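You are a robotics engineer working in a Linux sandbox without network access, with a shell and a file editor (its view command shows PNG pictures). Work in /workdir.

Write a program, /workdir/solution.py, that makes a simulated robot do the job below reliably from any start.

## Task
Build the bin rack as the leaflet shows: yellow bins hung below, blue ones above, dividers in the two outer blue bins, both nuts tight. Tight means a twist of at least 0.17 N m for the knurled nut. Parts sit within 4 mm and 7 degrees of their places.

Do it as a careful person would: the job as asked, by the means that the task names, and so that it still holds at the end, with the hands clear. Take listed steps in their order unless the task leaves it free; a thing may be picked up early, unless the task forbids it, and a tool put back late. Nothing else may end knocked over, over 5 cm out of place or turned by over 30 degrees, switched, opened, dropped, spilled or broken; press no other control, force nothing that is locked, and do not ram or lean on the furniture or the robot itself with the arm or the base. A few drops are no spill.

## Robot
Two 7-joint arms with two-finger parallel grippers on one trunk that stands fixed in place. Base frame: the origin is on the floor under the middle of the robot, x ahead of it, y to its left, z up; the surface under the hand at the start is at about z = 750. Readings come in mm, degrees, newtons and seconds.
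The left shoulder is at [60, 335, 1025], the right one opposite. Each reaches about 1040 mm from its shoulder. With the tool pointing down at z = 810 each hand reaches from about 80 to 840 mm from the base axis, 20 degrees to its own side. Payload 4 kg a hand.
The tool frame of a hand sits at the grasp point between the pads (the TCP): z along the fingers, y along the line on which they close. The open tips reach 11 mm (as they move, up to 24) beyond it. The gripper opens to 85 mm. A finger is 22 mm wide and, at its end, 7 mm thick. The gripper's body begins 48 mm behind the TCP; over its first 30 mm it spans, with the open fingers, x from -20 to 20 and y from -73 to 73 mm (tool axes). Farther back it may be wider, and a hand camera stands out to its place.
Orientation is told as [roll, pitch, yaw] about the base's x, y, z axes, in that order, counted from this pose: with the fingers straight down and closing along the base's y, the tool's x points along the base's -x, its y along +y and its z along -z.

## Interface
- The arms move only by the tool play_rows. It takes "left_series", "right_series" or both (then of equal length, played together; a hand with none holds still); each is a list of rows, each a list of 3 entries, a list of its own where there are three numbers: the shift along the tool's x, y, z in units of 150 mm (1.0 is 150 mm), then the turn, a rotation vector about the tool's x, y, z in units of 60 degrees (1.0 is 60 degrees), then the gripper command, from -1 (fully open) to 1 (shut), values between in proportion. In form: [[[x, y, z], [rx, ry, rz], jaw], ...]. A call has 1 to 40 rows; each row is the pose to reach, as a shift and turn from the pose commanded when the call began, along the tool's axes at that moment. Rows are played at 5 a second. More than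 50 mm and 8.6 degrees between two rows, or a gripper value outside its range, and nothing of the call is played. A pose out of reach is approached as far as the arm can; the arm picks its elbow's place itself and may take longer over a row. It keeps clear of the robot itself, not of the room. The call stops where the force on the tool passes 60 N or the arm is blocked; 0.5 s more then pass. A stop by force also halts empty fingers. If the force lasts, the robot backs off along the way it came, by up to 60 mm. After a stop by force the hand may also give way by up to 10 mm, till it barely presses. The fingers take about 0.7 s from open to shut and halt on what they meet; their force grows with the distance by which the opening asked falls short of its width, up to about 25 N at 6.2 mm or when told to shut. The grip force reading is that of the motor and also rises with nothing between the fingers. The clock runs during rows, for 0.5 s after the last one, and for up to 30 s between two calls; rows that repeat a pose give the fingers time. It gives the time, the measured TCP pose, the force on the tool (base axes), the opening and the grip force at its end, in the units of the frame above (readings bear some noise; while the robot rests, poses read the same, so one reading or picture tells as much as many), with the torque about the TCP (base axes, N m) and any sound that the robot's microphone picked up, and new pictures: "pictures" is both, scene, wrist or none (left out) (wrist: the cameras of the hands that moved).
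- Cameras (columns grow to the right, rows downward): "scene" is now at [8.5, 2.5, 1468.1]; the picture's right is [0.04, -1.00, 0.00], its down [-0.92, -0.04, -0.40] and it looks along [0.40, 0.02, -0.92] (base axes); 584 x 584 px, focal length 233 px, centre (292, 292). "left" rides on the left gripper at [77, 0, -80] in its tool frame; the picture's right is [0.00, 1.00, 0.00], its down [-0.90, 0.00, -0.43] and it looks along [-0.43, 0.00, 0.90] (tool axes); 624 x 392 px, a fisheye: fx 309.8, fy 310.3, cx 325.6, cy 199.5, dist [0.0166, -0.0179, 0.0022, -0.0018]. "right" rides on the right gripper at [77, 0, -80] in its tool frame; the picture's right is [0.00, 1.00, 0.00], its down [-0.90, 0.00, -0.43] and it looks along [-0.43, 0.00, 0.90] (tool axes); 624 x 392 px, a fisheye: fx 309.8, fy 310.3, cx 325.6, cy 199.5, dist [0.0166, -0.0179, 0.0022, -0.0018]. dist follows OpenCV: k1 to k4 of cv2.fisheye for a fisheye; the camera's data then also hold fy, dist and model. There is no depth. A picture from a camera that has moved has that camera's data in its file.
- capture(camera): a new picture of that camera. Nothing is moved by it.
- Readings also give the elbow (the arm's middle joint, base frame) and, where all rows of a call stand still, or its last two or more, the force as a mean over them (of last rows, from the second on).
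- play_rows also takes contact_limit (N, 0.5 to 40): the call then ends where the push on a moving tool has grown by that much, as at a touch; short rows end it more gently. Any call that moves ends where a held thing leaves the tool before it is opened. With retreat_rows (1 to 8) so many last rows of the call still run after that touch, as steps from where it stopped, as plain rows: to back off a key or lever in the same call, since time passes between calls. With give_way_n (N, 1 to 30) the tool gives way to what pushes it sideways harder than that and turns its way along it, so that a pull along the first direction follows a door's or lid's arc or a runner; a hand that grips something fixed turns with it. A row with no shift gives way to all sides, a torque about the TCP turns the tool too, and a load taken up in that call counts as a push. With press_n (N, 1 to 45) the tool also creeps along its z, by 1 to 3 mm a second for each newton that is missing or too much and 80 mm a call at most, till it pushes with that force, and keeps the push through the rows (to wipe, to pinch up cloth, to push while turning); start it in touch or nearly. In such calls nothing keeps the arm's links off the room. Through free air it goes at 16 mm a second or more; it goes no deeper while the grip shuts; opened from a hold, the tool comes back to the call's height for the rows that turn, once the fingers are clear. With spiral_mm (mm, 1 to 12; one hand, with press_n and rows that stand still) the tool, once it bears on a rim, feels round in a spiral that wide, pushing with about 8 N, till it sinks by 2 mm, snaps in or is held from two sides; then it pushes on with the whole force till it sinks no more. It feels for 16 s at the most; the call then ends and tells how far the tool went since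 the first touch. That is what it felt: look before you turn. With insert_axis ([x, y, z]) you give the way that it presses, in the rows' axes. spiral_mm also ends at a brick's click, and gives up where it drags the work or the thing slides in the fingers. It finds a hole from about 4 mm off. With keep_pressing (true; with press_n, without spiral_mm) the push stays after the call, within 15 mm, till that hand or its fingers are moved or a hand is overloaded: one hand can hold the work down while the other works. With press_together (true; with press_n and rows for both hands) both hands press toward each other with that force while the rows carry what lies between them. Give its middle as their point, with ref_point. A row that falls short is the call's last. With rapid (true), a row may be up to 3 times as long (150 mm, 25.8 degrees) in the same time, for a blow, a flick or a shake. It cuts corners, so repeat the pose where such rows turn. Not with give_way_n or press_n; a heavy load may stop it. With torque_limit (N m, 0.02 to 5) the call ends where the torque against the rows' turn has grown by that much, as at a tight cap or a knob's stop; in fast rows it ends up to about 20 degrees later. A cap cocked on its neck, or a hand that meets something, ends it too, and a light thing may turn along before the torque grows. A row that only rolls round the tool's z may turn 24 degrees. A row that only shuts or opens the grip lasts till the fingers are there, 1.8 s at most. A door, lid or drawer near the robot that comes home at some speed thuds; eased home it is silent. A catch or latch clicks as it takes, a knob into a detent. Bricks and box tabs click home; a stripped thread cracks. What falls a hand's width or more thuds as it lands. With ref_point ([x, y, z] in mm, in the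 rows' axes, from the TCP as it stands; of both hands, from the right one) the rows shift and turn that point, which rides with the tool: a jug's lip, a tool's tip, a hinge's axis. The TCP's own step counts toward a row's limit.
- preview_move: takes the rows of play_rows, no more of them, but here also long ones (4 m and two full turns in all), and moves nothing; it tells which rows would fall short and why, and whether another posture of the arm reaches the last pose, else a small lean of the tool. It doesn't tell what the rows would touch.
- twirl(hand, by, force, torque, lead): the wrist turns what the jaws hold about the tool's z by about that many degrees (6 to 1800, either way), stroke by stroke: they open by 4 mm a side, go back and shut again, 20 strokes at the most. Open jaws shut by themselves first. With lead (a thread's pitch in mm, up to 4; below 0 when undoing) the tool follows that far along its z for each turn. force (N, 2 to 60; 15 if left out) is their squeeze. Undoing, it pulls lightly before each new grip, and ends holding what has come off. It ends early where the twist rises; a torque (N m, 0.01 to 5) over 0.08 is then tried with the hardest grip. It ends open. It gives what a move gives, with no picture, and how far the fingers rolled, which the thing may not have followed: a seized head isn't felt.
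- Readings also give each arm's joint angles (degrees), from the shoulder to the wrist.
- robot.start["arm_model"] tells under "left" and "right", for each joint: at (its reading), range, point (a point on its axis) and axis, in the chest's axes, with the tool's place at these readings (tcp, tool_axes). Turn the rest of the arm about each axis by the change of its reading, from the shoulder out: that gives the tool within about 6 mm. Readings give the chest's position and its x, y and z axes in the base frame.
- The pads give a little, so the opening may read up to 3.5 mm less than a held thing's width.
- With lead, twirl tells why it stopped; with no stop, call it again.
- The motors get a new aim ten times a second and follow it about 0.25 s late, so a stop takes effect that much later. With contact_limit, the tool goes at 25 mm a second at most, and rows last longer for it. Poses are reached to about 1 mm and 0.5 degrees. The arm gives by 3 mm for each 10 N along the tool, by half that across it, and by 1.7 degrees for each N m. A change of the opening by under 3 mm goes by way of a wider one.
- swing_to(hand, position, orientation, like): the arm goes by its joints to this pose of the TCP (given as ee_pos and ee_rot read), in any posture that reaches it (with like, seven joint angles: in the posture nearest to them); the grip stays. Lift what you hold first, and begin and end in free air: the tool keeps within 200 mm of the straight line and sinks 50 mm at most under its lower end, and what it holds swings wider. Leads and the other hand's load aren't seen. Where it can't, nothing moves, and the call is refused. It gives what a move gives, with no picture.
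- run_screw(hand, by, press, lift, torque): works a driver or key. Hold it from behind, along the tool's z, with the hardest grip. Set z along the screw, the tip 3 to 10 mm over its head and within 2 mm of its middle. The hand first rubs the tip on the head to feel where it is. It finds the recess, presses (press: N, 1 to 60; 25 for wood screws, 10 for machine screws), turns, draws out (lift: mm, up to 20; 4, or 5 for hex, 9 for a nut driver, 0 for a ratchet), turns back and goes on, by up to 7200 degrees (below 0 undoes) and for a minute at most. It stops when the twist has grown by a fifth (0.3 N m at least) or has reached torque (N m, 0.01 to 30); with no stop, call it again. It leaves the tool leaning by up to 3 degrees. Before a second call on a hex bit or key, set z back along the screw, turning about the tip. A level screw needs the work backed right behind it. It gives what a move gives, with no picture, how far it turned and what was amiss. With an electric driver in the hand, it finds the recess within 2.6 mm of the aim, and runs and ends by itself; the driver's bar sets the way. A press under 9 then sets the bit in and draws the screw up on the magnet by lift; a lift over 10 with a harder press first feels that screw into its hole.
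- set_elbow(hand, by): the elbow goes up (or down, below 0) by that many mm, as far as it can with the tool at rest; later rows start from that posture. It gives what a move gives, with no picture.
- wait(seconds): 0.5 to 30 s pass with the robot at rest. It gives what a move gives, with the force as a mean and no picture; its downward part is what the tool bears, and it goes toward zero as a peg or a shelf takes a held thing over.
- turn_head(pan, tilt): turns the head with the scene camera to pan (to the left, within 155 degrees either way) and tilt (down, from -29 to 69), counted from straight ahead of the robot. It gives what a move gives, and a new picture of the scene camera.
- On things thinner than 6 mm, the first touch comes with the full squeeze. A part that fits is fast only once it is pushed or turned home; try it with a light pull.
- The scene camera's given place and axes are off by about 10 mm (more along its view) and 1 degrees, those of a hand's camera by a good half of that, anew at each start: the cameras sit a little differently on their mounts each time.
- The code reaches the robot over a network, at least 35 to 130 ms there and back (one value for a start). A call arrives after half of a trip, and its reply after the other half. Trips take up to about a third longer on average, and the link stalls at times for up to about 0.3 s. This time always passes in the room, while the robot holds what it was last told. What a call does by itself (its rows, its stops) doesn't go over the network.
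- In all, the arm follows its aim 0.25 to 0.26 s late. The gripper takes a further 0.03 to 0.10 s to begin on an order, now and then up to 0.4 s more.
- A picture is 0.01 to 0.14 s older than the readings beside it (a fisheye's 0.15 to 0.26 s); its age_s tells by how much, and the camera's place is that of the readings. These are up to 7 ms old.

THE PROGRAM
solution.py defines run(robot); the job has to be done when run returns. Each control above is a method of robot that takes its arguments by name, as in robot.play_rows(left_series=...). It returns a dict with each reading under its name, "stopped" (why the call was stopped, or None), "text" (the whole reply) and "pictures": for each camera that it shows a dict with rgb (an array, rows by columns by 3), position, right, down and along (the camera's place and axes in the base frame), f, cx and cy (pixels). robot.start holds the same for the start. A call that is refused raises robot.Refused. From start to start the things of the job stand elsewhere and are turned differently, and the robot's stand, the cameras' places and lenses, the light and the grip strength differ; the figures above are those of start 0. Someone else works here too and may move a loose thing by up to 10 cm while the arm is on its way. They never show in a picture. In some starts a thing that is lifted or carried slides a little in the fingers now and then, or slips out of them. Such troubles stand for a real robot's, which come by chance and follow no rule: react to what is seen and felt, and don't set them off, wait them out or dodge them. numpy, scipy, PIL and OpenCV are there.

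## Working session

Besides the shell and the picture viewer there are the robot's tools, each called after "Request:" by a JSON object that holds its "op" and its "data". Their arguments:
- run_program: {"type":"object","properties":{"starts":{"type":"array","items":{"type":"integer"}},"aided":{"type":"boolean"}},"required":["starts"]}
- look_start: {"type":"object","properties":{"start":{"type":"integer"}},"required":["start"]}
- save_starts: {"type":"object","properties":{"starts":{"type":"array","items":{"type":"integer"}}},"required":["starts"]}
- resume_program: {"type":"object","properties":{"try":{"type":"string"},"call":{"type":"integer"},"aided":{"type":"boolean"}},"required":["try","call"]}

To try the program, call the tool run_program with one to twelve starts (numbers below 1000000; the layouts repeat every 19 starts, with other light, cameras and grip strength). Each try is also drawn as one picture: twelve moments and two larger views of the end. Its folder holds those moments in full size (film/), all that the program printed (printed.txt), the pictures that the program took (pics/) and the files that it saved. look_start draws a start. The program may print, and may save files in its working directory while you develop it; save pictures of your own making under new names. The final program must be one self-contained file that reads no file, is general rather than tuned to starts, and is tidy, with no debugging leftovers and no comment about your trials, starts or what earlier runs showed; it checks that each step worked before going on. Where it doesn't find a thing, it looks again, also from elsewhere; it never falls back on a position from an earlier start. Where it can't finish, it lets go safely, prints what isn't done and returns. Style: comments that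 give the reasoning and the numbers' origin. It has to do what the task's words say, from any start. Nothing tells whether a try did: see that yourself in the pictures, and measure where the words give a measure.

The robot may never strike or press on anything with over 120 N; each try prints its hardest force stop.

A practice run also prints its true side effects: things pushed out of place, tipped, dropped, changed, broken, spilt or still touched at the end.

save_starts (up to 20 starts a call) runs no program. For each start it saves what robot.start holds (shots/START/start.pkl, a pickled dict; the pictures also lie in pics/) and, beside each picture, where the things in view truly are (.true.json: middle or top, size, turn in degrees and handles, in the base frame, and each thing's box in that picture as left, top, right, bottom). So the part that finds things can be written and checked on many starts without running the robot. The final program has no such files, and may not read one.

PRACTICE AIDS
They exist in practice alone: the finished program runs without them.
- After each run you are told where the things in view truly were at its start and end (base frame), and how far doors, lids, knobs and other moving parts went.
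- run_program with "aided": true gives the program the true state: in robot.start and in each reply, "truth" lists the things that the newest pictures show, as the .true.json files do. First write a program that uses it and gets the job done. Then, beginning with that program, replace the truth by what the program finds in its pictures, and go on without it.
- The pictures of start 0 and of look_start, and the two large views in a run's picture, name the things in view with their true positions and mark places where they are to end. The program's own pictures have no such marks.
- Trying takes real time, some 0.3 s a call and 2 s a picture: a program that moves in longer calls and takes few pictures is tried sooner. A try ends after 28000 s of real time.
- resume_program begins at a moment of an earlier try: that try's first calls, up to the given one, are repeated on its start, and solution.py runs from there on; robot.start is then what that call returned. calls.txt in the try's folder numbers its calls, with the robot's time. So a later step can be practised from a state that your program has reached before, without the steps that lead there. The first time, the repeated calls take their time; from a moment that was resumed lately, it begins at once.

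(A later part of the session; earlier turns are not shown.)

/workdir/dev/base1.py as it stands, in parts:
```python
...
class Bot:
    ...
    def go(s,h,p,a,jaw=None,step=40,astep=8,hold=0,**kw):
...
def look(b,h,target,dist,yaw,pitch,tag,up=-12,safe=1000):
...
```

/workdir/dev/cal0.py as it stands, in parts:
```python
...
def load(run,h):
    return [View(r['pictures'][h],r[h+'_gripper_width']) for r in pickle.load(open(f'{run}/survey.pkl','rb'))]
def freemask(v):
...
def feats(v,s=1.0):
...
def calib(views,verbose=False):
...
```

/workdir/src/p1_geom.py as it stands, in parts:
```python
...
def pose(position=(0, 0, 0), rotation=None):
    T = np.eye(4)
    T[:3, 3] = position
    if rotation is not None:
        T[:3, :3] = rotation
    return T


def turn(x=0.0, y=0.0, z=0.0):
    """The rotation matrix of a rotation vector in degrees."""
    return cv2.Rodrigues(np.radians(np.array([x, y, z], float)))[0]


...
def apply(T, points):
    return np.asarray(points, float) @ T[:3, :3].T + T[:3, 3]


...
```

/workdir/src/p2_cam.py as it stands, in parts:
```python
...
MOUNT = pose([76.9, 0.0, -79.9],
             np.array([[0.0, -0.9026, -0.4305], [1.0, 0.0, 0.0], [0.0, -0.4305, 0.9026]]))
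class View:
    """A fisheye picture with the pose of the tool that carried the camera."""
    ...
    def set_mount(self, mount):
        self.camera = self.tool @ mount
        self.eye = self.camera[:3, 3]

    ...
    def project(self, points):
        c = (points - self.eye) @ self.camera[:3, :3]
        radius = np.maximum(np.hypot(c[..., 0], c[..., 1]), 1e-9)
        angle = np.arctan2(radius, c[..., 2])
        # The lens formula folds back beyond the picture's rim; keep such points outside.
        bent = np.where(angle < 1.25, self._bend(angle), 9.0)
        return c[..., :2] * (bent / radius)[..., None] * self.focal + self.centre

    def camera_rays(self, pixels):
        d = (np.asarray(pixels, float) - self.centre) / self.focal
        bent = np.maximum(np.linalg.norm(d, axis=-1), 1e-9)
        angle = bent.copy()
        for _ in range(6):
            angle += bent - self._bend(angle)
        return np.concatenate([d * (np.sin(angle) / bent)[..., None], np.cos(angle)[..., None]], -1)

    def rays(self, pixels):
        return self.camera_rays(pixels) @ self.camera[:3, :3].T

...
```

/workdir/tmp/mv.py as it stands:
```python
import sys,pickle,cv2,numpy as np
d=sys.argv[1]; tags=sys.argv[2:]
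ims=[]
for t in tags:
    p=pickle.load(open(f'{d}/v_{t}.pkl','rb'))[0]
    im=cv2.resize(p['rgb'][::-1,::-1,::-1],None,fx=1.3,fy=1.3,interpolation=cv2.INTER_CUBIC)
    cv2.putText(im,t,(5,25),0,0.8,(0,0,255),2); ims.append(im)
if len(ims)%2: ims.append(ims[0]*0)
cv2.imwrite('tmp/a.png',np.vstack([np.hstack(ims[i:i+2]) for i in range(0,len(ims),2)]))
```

```bash
cd /workdir; cat > dev/cal1.py <<'E'
exec(open('dev/cal0.py').read().split("if __name__")[0])
def matches(views):
    F=[feats(v) for v in views]; I=[];J=[];A=[];B=[]
    bf=cv2.BFMatcher()
    for i,j in itertools.combinations(range(len(views)),2):
        near=(np.linalg.norm(F[i][2][:,None]-F[j][2][None],axis=-1)<60).astype('u1')
        for m in bf.knnMatch(F[i][1],F[j][1],2,mask=near):
            if len(m)==2 and m[0].distance<0.7*m[1].distance and m[0].distance<260:
                I.append(i);J.append(j);A.append(views[i].project(F[i][2][m[0].queryIdx]));B.append(views[j].project(F[j][2][m[0].trainIdx]))
    return map(np.array,(I,J,A,B))
def ba(views,M,intr,per):
    I,J,UA,UB=M; tools=np.array([v.tool for v in views]); n=len(views); import copy; v=copy.copy(views[0])
    def res(x):
        v.focal=views[0].focal*(1+x[6]/100); v.centre=views[0].centre+x[7:9]; v.dist=views[0].dist+[x[9]/100,x[10]/100,0,0]
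        A=v.camera_rays(UA);B=v.camera_rays(UB)
        d=x[11:].reshape(n,6)
        T=np.array([pose(t[:3,3]+e[:3],turn(*e[3:])@t[:3,:3]) for t,e in zip(tools,d)])
        C=T@MOUNT@pose(x[:3],turn(*x[3:6]))
        a=np.einsum('nij,nj->ni',C[I,:3,:3],A); b=np.einsum('nij,nj->ni',C[J,:3,:3],B); t=C[J,:3,3]-C[I,:3,3]
        nn=np.cross(a,b); e=(nn*t).sum(1)/np.sqrt((np.cross(t,a)**2).sum(1)+(np.cross(t,b)**2).sum(1))
        return np.r_[e*310,x[6:11]*(0.01 if intr else 100),(d*np.array([.1,.1,.1,.5,.5,.5])*(1 if per else 1000)).ravel()]
    x=np.zeros(11+6*n)
    def rr(x,sc):
        e=res(x); m=len(I); e[:m]=sc*np.sign(e[:m])*np.sqrt(np.log1p((e[:m]/sc)**2)); return e
    for sc in (2,0.5): x=least_squares(rr,x,args=(sc,),max_nfev=25).x
    e=res(x)[:len(I)]
    print('intr',intr,'per',per,'med',np.median(abs(e)).round(3),x[:11])
    if per: print(x[11:].reshape(n,6))
if __name__=='__main__':
  for s,h in((11,'left'),(3,'right')):
    V=load(f'runs/007_start{s}',h); M=list(matches(V))
    ba(V,M,0,0);ba(V,M,1,0);ba(V,M,0,1);ba(V,M,1,1)
E
python3 dev/cal1.py
```

```text
intr 0 per 0 med 1.179 [-3.09 -0.7  -3.42 -0.21 -0.11  0.04  0.   -0.   -0.   -0.   -0.  ]
intr 1 per 0 med 1.177 [-3.09 -1.21 -2.75  0.06 -0.31  0.02 -0.07 -1.02 -1.8  -0.22  0.11]
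intr 0 per 1 med 0.579 [-3.44 -1.31 -1.03 -0.15 -0.11  0.26  0.    0.   -0.    0.    0.  ]
[[ 2.23  1.26  2.43 -0.02  0.22 -0.05]
 [ 0.25 -1.02 -0.89 -0.06  0.22 -0.03]
 [-1.81  0.48 -0.43 -0.1  -0.43  0.15]
 [ 0.08  0.85  0.6  -0.07 -0.14 -0.01]
 [-1.37 -2.    0.56  0.34 -0.09 -0.05]
 [-0.08  0.32 -0.52  0.23 -0.12 -0.05]
 [-0.12  2.01 -1.91 -0.56 -0.33  0.11]
 [ 0.72 -0.37  0.35  0.03  0.26 -0.08]
 [ 0.1  -1.53 -0.19  0.19 -0.07  0.03]]
intr 1 per 1 med 0.341 [   6.96  183.76 -460.93   -2.85   -2.14   -0.12  405.2   -39.4   534.15    1.87    8.19]
[[ 11.91   3.26   4.83   1.18  -4.95   0.36]
 [ -4.49  -1.52   0.65  -1.1    5.63  -1.55]
 [ -7.31  -0.01  -1.38  -1.16   5.02  -1.78]
 [ -0.03  -1.04   1.28   1.65   0.36  -0.43]
 [ -2.26   9.73   6.55  10.17  -1.47  -2.79]
 [  8.13  -8.15   0.14  -9.74 -11.63   0.35]
 [  8.62   2.76  -9.47   0.81  -3.28   5.71]
 [-10.13  -2.43   4.82   0.93   9.24  -0.82]
 [ -4.43  -2.61  -7.43  -2.68  -1.01   1.  ]]
intr 0 per 0 med 0.999 [ 3.39  6.25  7.29 -0.13  0.31 -0.12 -0.   -0.    0.    0.    0.  ]
intr 1 per 0 med 0.988 [ 3.35  6.51  7.42 -0.28 -0.31 -0.15 -0.2  -3.27  1.    0.93 -0.75]
intr 0 per 1 med 0.602 [ 6.34  3.98  8.12 -0.49 -0.02 -0.42  0.   -0.   -0.    0.    0.  ]
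[[ 1.98  3.27  0.46 -0.63  0.02  0.05]
 [ 1.34  4.28 -2.68 -0.66  0.57 -0.43]
 [-0.56 -4.94  1.22  0.93  0.07 -0.03]
 [-2.16  0.22  0.08  0.42 -0.61 -0.07]
 [-1.86  0.25 -0.47 -0.45 -0.05  0.44]
 [-0.75 -0.22 -1.56 -0.6  -0.23  0.54]
 [ 0.49 -0.75  0.89  0.35  0.28 -0.05]
 [-0.03 -1.59  0.6   0.53 -0.28 -0.02]
 [ 1.54 -0.52  1.46  0.17  0.18 -0.16]]
intr 1 per 1 med 0.422 [   6.98  140.51 -379.38   -3.39   -0.25   -3.29  228.08  -27.78  304.54   29.62  -73.34]
[[  7.64   2.69   7.99  -2.45  -3.53  -1.61]
 [ -4.99   7.43  -1.02   0.69   4.54  -0.35]
 [ -6.94  -0.92   3.04   1.32   4.08  -0.29]
 [ -6.83  -3.56   0.83  -0.04  -0.26  -1.05]
 [ 17.42  -6.51   1.71  -7.88   1.6    0.17]
 [ -9.59   7.09   5.58   7.37 -10.51   4.33]
 [  2.63   4.93   2.33  -0.26  -1.26   1.6 ]
 [ -3.    -3.14 -13.79   0.22   6.89  -0.  ]
 [  3.03  -7.33  -6.67   2.01  -0.29  -1.43]]
```

```bash
cd /workdir; cat > dev/cal2.py <<'E'
exec(open('dev/cal1.py').read().split("if __name__")[0])
V=load('runs/007_start11','left'); I,J,UA,UB=matches(V); m=calib(V)
for v in V: v.set_mount(m)
ims=[v.rgb[...,::-1].copy() for v in V]
for i,j in itertools.combinations(range(9),2):
    k=(I==i)&(J==j)
    if k.sum()<5: continue
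    a=V[i].rays(UA[k]);b=V[j].rays(UB[k]);t=V[j].eye-V[i].eye
    e=310*(np.cross(a,b)*t).sum(1)/np.sqrt((np.cross(t,a)**2).sum(1)+(np.cross(t,b)**2).sum(1))
    print(i,j,k.sum(),np.median(e).round(2),np.median(abs(e-np.median(e))).round(2),end=' | ')
    for u,w,x in zip(UA[k],UB[k],e):
        c=(0,255,0) if abs(x)<0.6 else (0,0,255)
        cv2.circle(ims[i],tuple(u.astype(int)),1,c,-1); cv2.circle(ims[j],tuple(w.astype(int)),1,c,-1)
cv2.imwrite('tmp/a.png',np.vstack([np.hstack(ims[i:i+3]) for i in (0,3,6)]))
E
python3 dev/cal2.py
```

```text
Traceback (most recent call last):
  File "/workdir/dev/cal2.py", line 1, in <module>
    exec(open('dev/cal1.py').read().split("if __name__")[0])
    ~~~~^^^^^^^^^^^^^^^^^^^^^^^^^^^^^^^^^^^^^^^^^^^^^^^^^^^^
  File "<string>", line 1
    exec(open('dev/cal0.py').read().split("
                                          ^
SyntaxError: unterminated string literal (detected at line 1)
```

View /workdir/tmp/a.png

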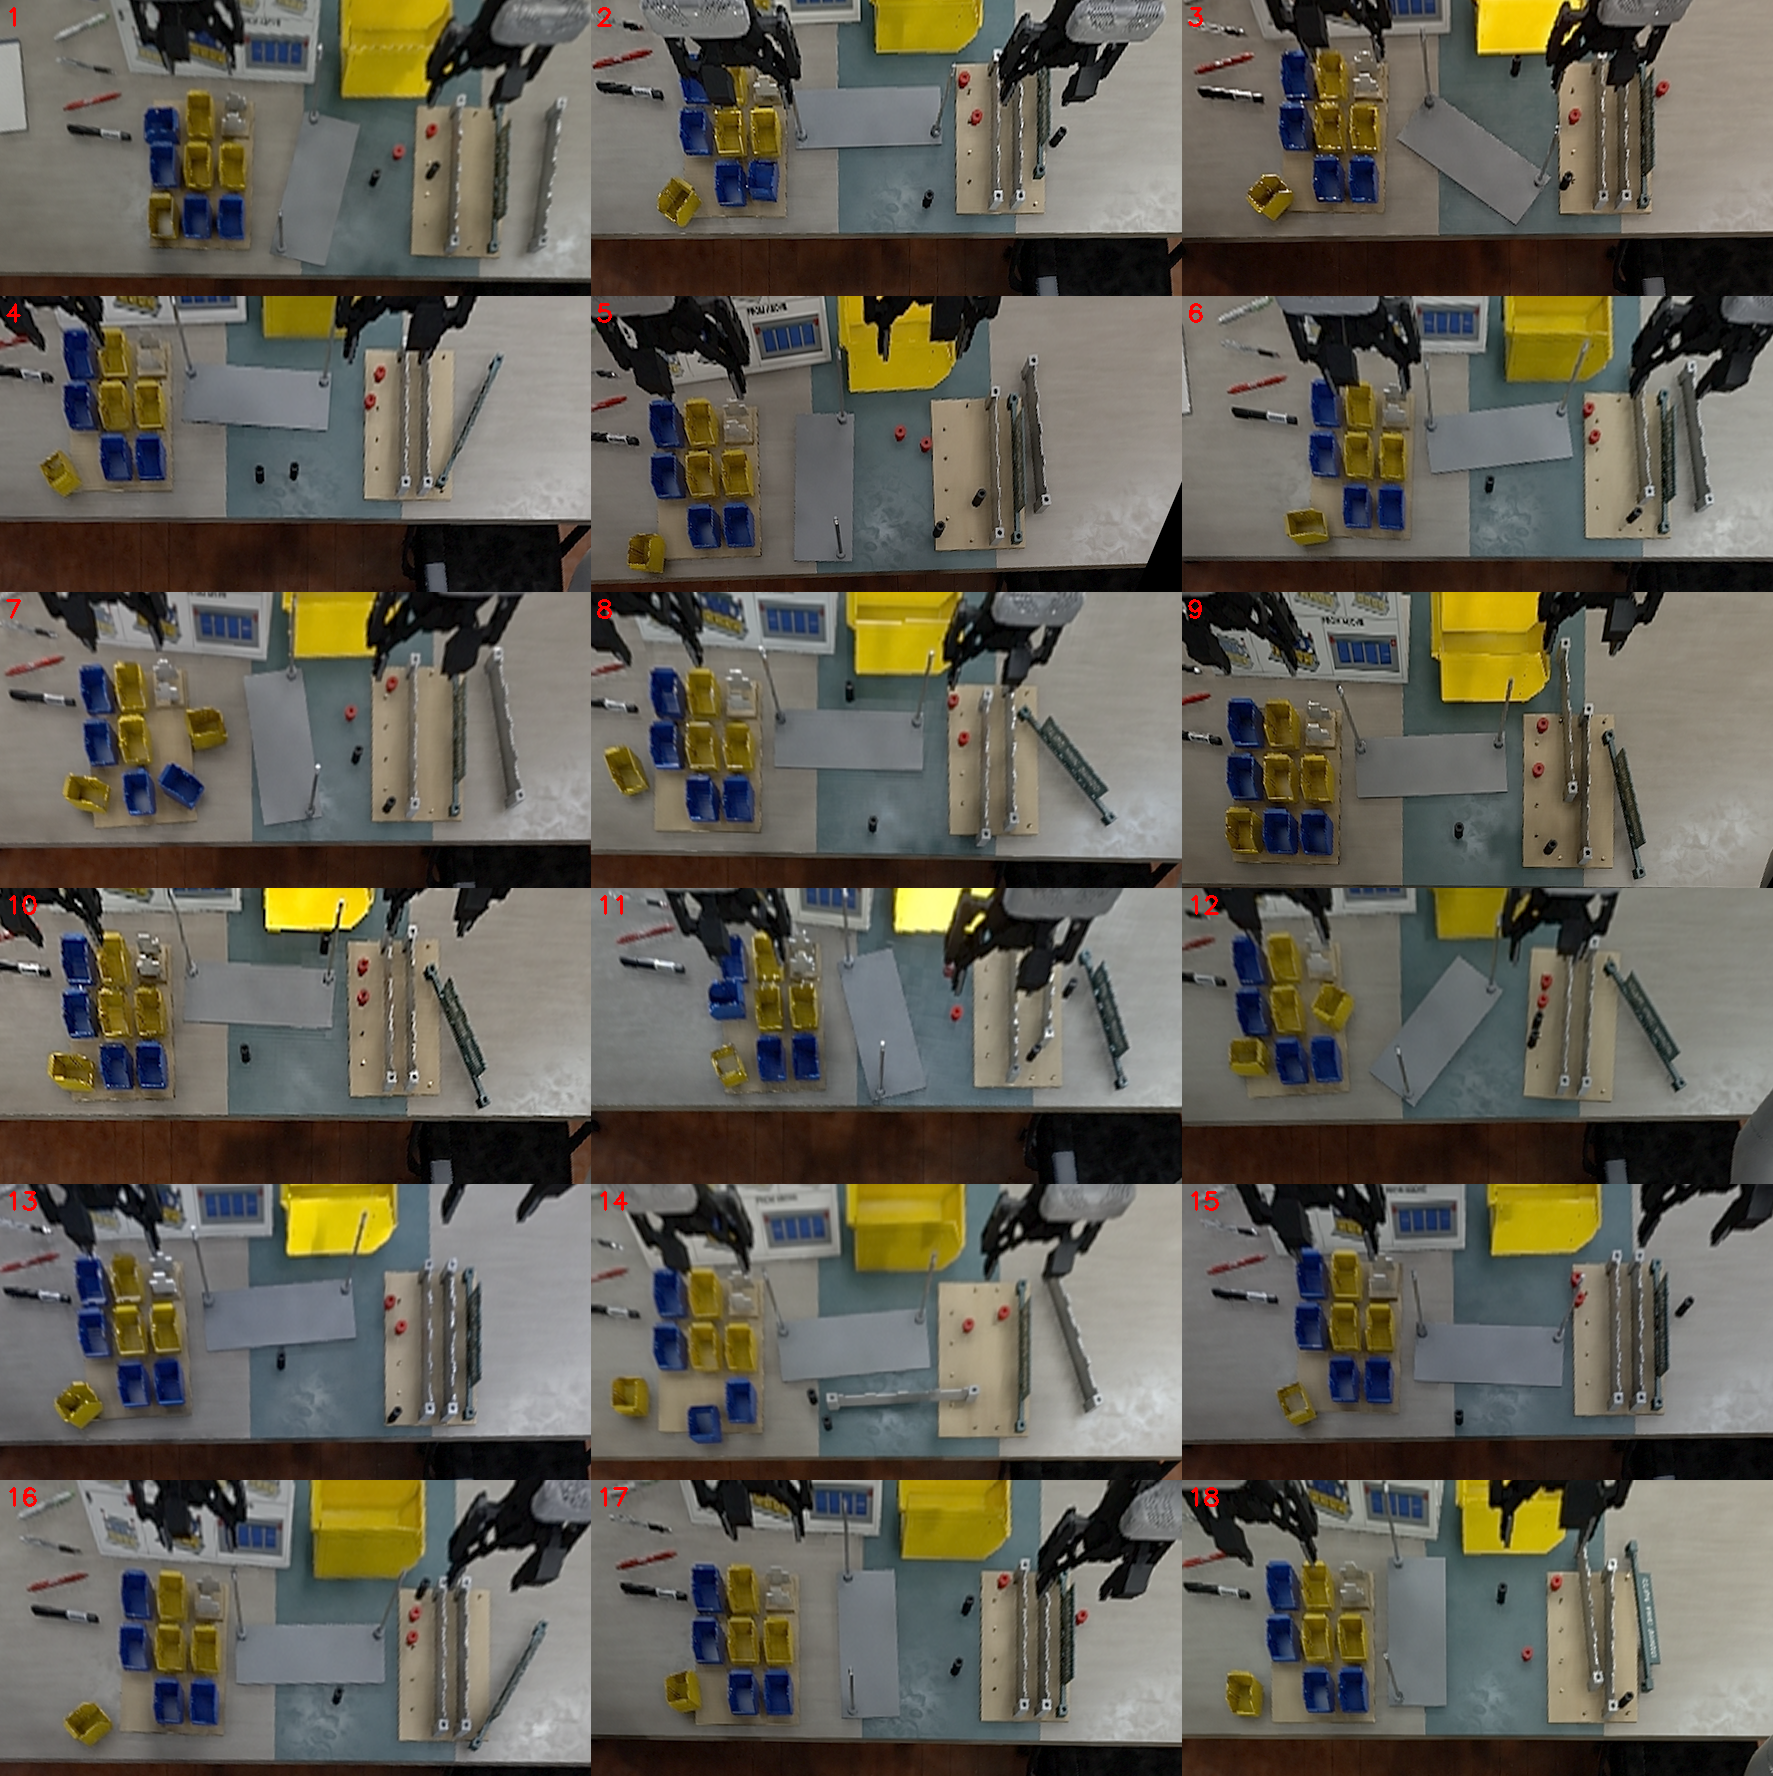

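```bash
cd /workdir; sed -i '1s/.*/from cal0 import */' dev/cal1.py; sed -i '1s/.*/from cal1 import */' dev/cal2.py; rm tmp/a.png; python3 dev/cal2.py
```

```text
0 1 14 0.71 0.39 | 0 2 16 -0.06 0.58 | 0 3 13 -1.58 1.88 | 0 4 22 0.42 1.62 | 0 5 15 0.97 3.32 | 0 6 27 -0.09 1.92 | 0 7 49 -0.26 0.73 | 0 8 36 -0.18 0.99 | 1 2 332 -1.25 0.27 | 1 3 44 1.32 0.55 | 1 4 25 -0.82 3.52 | 1 5 5 1.45 1.18 | 1 6 42 0.13 1.17 | 1 7 31 -0.21 0.66 | 1 8 93 0.4 0.61 | 2 3 38 -0.01 0.49 | 2 4 33 0.29 2.35 | 2 6 48 0.59 0.55 | 2 7 24 -0.49 1.26 | 2 8 82 -0.56 0.68 | 3 4 12 4.79 2.91 | 3 5 16 -0.02 0.49 | 3 6 22 1.72 2.81 | 3 7 12 0.33 1.15 | 3 8 123 0.04 0.35 | 4 5 47 0.3 1.3 | 4 6 25 0.09 4.44 | 4 7 31 -0.03 0.72 | 4 8 50 0.19 3.0 | 5 6 10 7.46 4.64 | 5 7 17 0.17 1.72 | 5 8 17 1.5 1.99 | 6 7 34 0.07 1.04 | 6 8 52 0.35 1.28 | 7 8 106 0.12 0.64 | 
```

View /workdir/tmp/a.png

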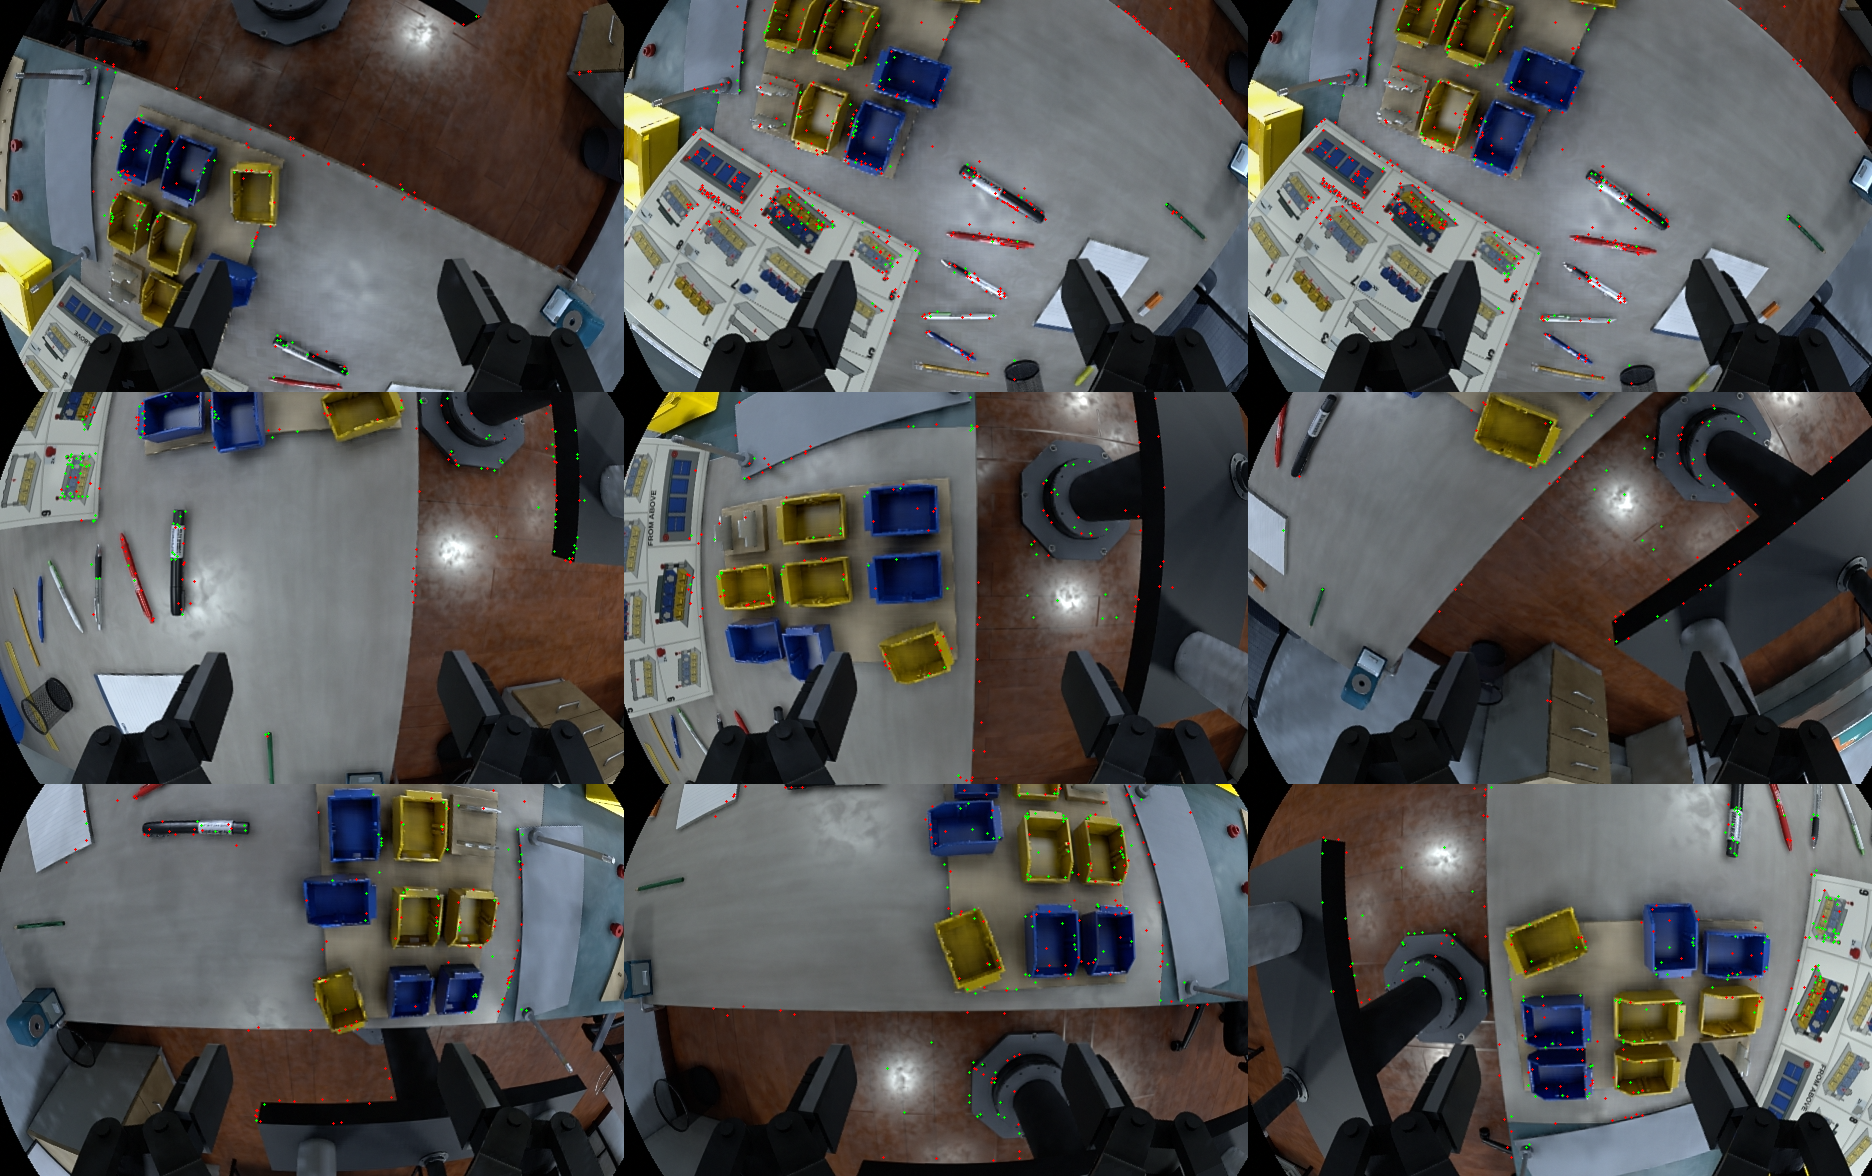

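```bash
cd /workdir; cat dev/base1.py > solution.py; cat >> solution.py <<'E'
def save(b,h,tag):
    r=b.r.capture(camera=h); pickle.dump((r['pictures'][h],b.last),open(f'v_{tag}.pkl','wb'))
def run(robot):
    b=Bot(robot)
    b.go('left',[450,330,1050],[0,0,100])
    b.go('left',[450,230,1050],[0,-55,270-360+360])
    for yaw,name in((0,'a'),(-90,'b'),(-180,'c')):
      for j in ((-1,-0.4,0.3,0.93) if yaw==-90 else (-1,0.93)):
        b.go('right',[450,-20,980],[0,0,yaw],jaw=j,hold=5); save(b,'left',f'g{name}{j}')
    b.go('right',[450,-400,1050],[0,0,-90],jaw=-1)
    b.go('left',[450,300,1050],[0,0,200])
    for h,s in(('left',1),('right',-1)):
        b.go(h,[420,s*600,1000],[0,0,s*110])
        b.go(h,[420,s*600,850],[0,0,s*110])
        for j in(-1,-0.6,-0.2,0.2,0.6,0.93):
            b.go(h,[420,s*600,850],[0,0,s*110],jaw=j,hold=5); save(b,h,f'f{h}{j}')
        b.go(h,[420,s*600,1000],[0,0,s*110],jaw=-1)
    for i,(t,yaw,pitch,d) in enumerate([([590,-420,780],-270,-20,140),([500,-420,780],-270,-20,200),([340,-420,780],-250,-20,160),([600,-400,780],-180,-35,120),([600,-330,780],-180,-35,120),([590,-280,770],-200,-40,110),
          ([560,-330,780],-90,-45,120),([535,-175,905],-45,-45,110),([535,-175,905],-135,-45,110),([535,-175,905],-200,-20,110),([535,-175,760],-180,-25,170),([330,-27,770],-90,-35,120),([330,-27,770],-160,-5,140)]):
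        look(b,'right',t,d,yaw,pitch,f'r{i}',safe=1010)
E
```

```text
(no output)
```

Request:
{"op": "run_program", "data": {"starts": [0]}}

```text
start 0: the program ran to its end; ended at 133 s after 90 calls; force stops 0; side effects: none; picture: runs/008_start0/film.png
truly, at the start (base frame, mm): rack foot middle [511.0, -21.0, 830.0], turned -98.0 degrees; bin rail middle [449.0, -329.0, 779.0], turned 2.0 degrees; small bin middle [376.0, 461.0, 770.0], turned 141.0 degrees; small bin middle [458.0, 290.0, 778.0], turned -90.0 degrees; small bin middle [458.0, 214.0, 778.0], turned -90.0 degrees; small bin middle [570.0, 290.0, 778.0], turned -90.0 degrees; spacer sleeve middle [329.0, -27.0, 768.0], turned 36.0 degrees; bin divider middle [553.0, 214.0, 782.0], turned -90.0 degrees; bin rail middle [451.0, -377.0, 779.0], turned 2.0 degrees; small bin middle [346.0, 290.0, 778.0], turned -90.0 degrees; small bin middle [346.0, 214.0, 778.0], turned -90.0 degrees; small bin middle [458.0, 366.0, 778.0], turned -90.0 degrees; small bin middle [570.0, 366.0, 778.0], turned -90.0 degrees; spacer sleeve middle [330.0, -192.0, 768.0], turned -146.0 degrees; bin divider middle [598.0, 214.0, 782.0], turned -90.0 degrees; header sign middle [452.0, -425.0, 784.0], turned 2.0 degrees
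truly, at the end (base frame, mm): rack foot middle [511.0, -21.0, 830.0], turned -98.0 degrees; bin rail middle [449.0, -329.0, 779.0], turned 2.0 degrees; small bin middle [376.0, 461.0, 770.0], turned 141.0 degrees; small bin middle [458.0, 290.0, 778.0], turned -90.0 degrees; small bin middle [458.0, 214.0, 778.0], turned -90.0 degrees; small bin middle [570.0, 290.0, 778.0], turned -90.0 degrees; spacer sleeve middle [329.0, -27.0, 768.0], turned 36.0 degrees; bin divider middle [553.0, 214.0, 782.0], turned -90.0 degrees; bin rail middle [451.0, -377.0, 779.0], turned 2.0 degrees; small bin middle [346.0, 290.0, 778.0], turned -90.0 degrees; small bin middle [346.0, 214.0, 778.0], turned -90.0 degrees; small bin middle [458.0, 366.0, 778.0], turned -90.0 degrees; small bin middle [570.0, 366.0, 778.0], turned -90.0 degrees; spacer sleeve middle [330.0, -192.0, 768.0], turned -146.0 degrees; bin divider middle [598.0, 214.0, 782.0], turned -90.0 degrees; header sign middle [452.0, -425.0, 784.0], turned 2.0 degrees
of reach, approached as far as the arm can: row 2 (row 2: joint 6 at its end (1 is at the shoulder); short by 8.0 mm and 0.0 degrees)']
STOPPED None ['right hand out of reach, approached as far as the arm can: row 1 (row 1: joint 6 at its end (1 is at the shoulder); short by 27.0 mm and 5.0 degrees)']
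r5 [ 569. -273.  823.] [568.1, -273.2, 823.0] [-0.2, -39.9, 159.5]
STOPPED None ['right hand out of reach, approached as far as the arm can: row 3 (row 3: joint 6 at its end (1 is at the shoulder); short by 26.0 mm and 0.0 degrees)']
STOPPED None ['right hand out of reach, approached as far as the arm can: row 1 (row 1: joint 6 at its end (1 is at the shoulder); short by 7.0 mm and 7.0 degrees)']
STOPPED None ['right hand out of reach, approached as far as the arm can: row 1 (row 1: joint 6 at its end (1 is at the shoulder); short by 5.0 mm and 7.0 degrees)']
r6 [ 560. -339.  840.] [568.3, -276.2, 912.0] [-0.7, -39.3, 162.2]
STOPPED None ['right hand out of reach, approached as far as the arm can: row 1 (row 1: joint 6 at its end (1 is at the shoulder); short by 27.0 mm and 0.0 degrees)']
STOPPED None ['right hand out of reach, approached as far as the arm can: row 1 (row 1: joint 6 at its end (1 is at the shoulder); short by 6.0 mm and 7.0 degrees)']
STOPPED None ['right hand out of reach, approached as far as the arm can: row 1 (row 1: joint 6 at its end (1 is at the shoulder); short by 4.0 mm and 6.0 degrees)']
r7 [ 547. -187.  960.] [566.6, -275.0, 918.9] [-1.1, -38.3, 164.5]
STOPPED None ['right hand out of reach, approached as far as the arm can: row 1 (row 1: joint 6 at its end (1 is at the shoulder); short by 25.0 mm and 0.0 degrees)']
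STOPPED None ['right hand out of reach, approached as far as the arm can: row 1 (row 1: joint 6 at its end (1 is at the shoulder); short by 14.0 mm and 7.0 degrees)']
STOPPED None ['right hand out of reach, approached as far as the arm can: row 1 (row 1: joint 6 at its end (1 is at the shoulder); short by 11.0 mm and 6.0 degrees)']
r8 [ 523. -187.  960.] [565.0, -272.0, 926.9] [-1.6, -37.4, 166.6]
STOPPED None ['right hand out of reach, approached as far as the arm can: row 1 (row 1: joint 6 at its end (1 is at the shoulder); short by 21.0 mm and 1.0 degrees)']
r9 [ 498. -162.  948.] [499.8, -161.1, 946.2] [-0.2, -20.1, 160.2]
r10 [ 537. -175.  853.] [537.9, -176.0, 854.4] [-0.3, -25.0, -179.9]
r11 [330. -46. 828.] [330.8, -46.5, 831.0] [0.2, -34.9, -90.2]
r12 [293. -40. 830.] [291.7, -42.1, 829.2] [-0.3, -4.9, -159.9]
```

```bash
cd /workdir; rm tmp/a.png; python3 tmp/mv.py runs/008_start0 ga-1 ga0.93 gb-1 gb-0.4 gb0.93 gc-1 fleft-1 fleft0.6
```

```text
(no output)
```

View /workdir/tmp/a.png

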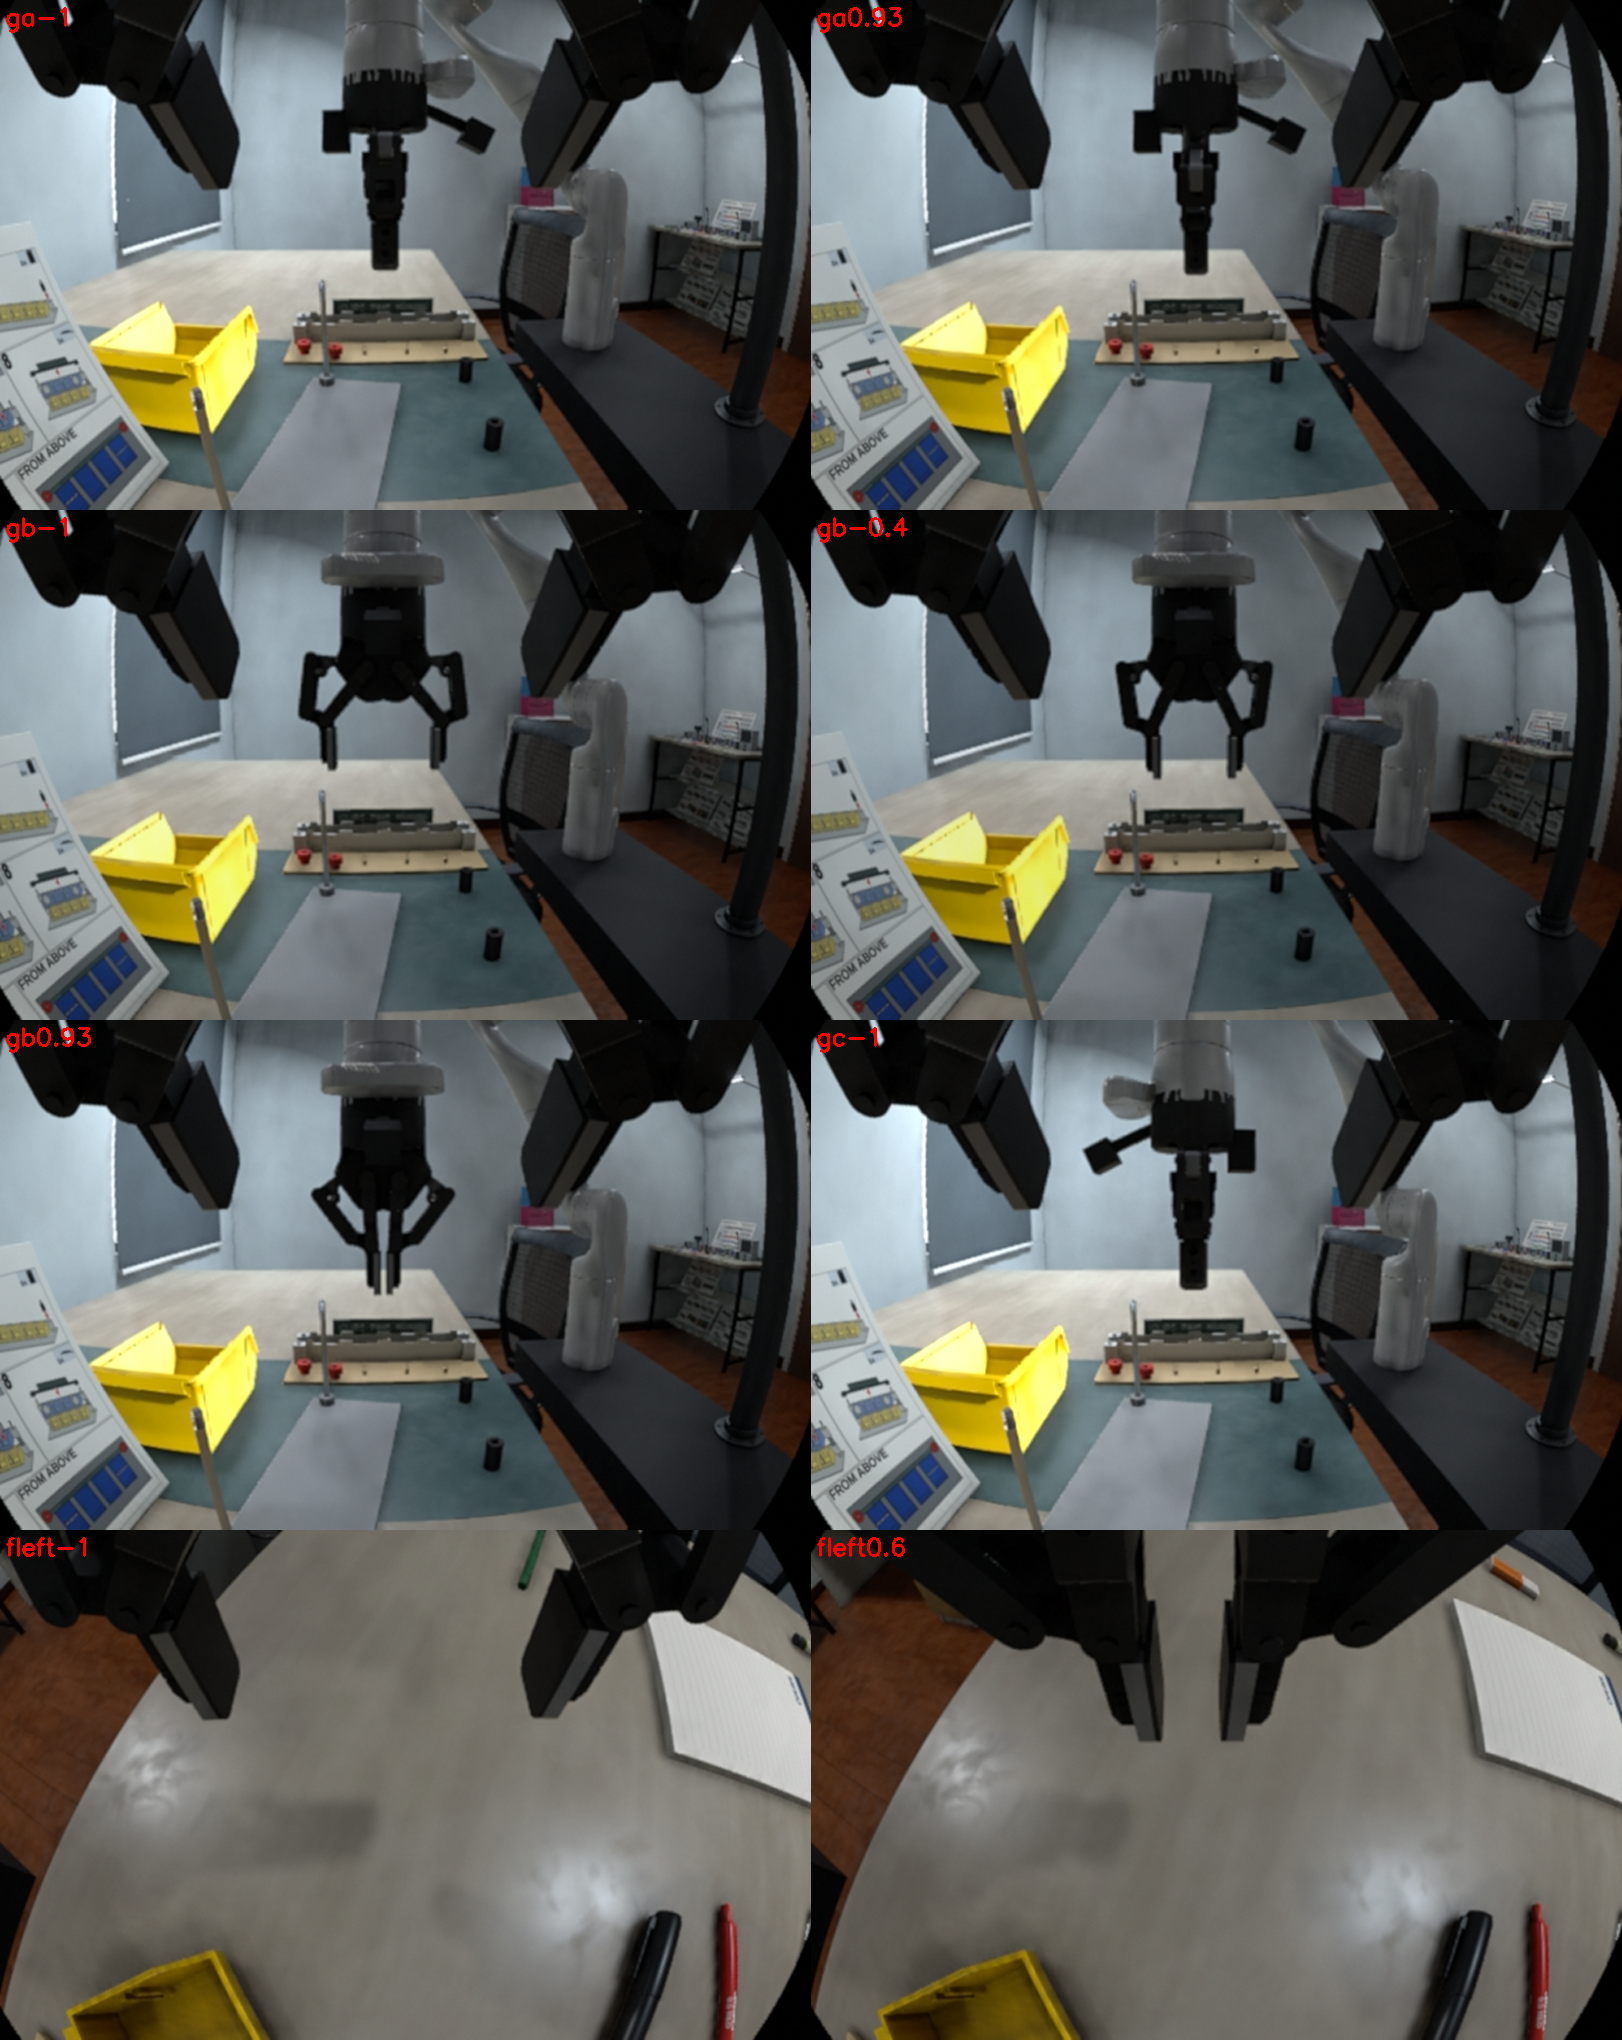

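```bash
cd /workdir; cat > dev/lib0.py <<'E'
import pickle,sys,time,glob,json
for f in ('p1_geom','p2_cam'): exec(open(f'/workdir/src/{f}.py').read())
np.set_printoptions(precision=2,suppress=True,linewidth=170)
def lv(run,tag,h=None):
    d=pickle.load(open(f'/workdir/runs/{run}/v_{tag}.pkl','rb'))
    w=85.1
    if isinstance(d[1],dict): w=d[1][h+'_gripper_width'] if h else 85.1
    v=View(d[0],w); v.extra=d[1]; return v
def rect(v,T,ur,vr,s=0.25,grid=10,gamma=0.6):
    # plane: T's x,y axes; picture right = x, up = y
    U,W=np.meshgrid(np.arange(ur[0],ur[1],s),np.arange(vr[1],vr[0],-s))
    uv=v.project(apply(T,np.stack([U,W,U*0],-1))).astype('f4')
    im=cv2.remap((255*(v.rgb/255.)**gamma).astype('u1'),uv,None,cv2.INTER_CUBIC)[...,::-1].copy()
    o=im.copy()
    for u in range(int(np.ceil(ur[0]/grid))*grid,int(ur[1]),grid):
        x=int(round((u-ur[0])/s)); cv2.line(o,(x,0),(x,9999),(0,255,255) if u else (0,0,255),1); 
    for w in range(int(np.ceil(vr[0]/grid))*grid,int(vr[1]),grid):
        y=int(round((vr[1]-w)/s)); cv2.line(o,(0,y),(9999,y),(0,255,255) if w else (0,0,255),1); 
    im=cv2.addWeighted(im,0.75,o,0.25,0)
    for u in range(int(np.ceil(ur[0]/grid/2))*grid*2,int(ur[1]),grid*2): cv2.putText(im,str(u),(int((u-ur[0])/s)-8,12),0,0.4,(0,0,255),1)
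    for w in range(int(np.ceil(vr[0]/grid/2))*grid*2,int(vr[1]),grid*2): cv2.putText(im,str(w),(0,int((vr[1]-w)/s)+4),0,0.4,(0,0,255),1)
    return im
def tile(ims,n,path='/workdir/tmp/a.png'):
    H=max(i.shape[0] for i in ims);W=max(i.shape[1] for i in ims)
    ims=[np.pad(i,((0,H-i.shape[0]),(0,W-i.shape[1]),(0,0))) for i in ims]
    while len(ims)%n: ims.append(ims[0]*0)
    cv2.imwrite(path,np.vstack([np.hstack(ims[i:i+n]) for i in range(0,len(ims),n)]))
def rpy(r,p,y): return Rotation.from_euler('xyz',[r,p,y],degrees=True).as_matrix()@np.diag([-1.,1,-1])
E
cat > tmp/t.py <<'E'
import sys; sys.path.insert(0,'dev')
from lib0 import *
ims=[]
for tag,ax in(('ga-1',0),('gb-1',1),('gb-0.4',1),('gb0.93',1)):
    v=lv('008_start0',tag,'left'); v.set_mount(MOUNT@pose([-1.2,4.8,3.5],turn(.1,-.4,.26)))
    T=pose(v.extra['right_ee_pos'],rpy(*v.extra['right_ee_rot']))
    P=pose([0,0,0],np.array([[1,0,0],[0,0,-1],[0,1,0.]]).T if ax==0 else np.array([[0,1,0],[0,0,-1],[-1,0,0.]]).T)
    ims.append(rect(v,T@P,(-60,110) if ax==0 else (-85,85),(-35,190),s=0.4))
tile(ims,4)
E
python3 tmp/t.py; cp tmp/a.png tmp/b.png; python3 tmp/mv.py runs/008_start0 r0 r1 r3 r5 r9 r11
```

```text
(no output)
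```

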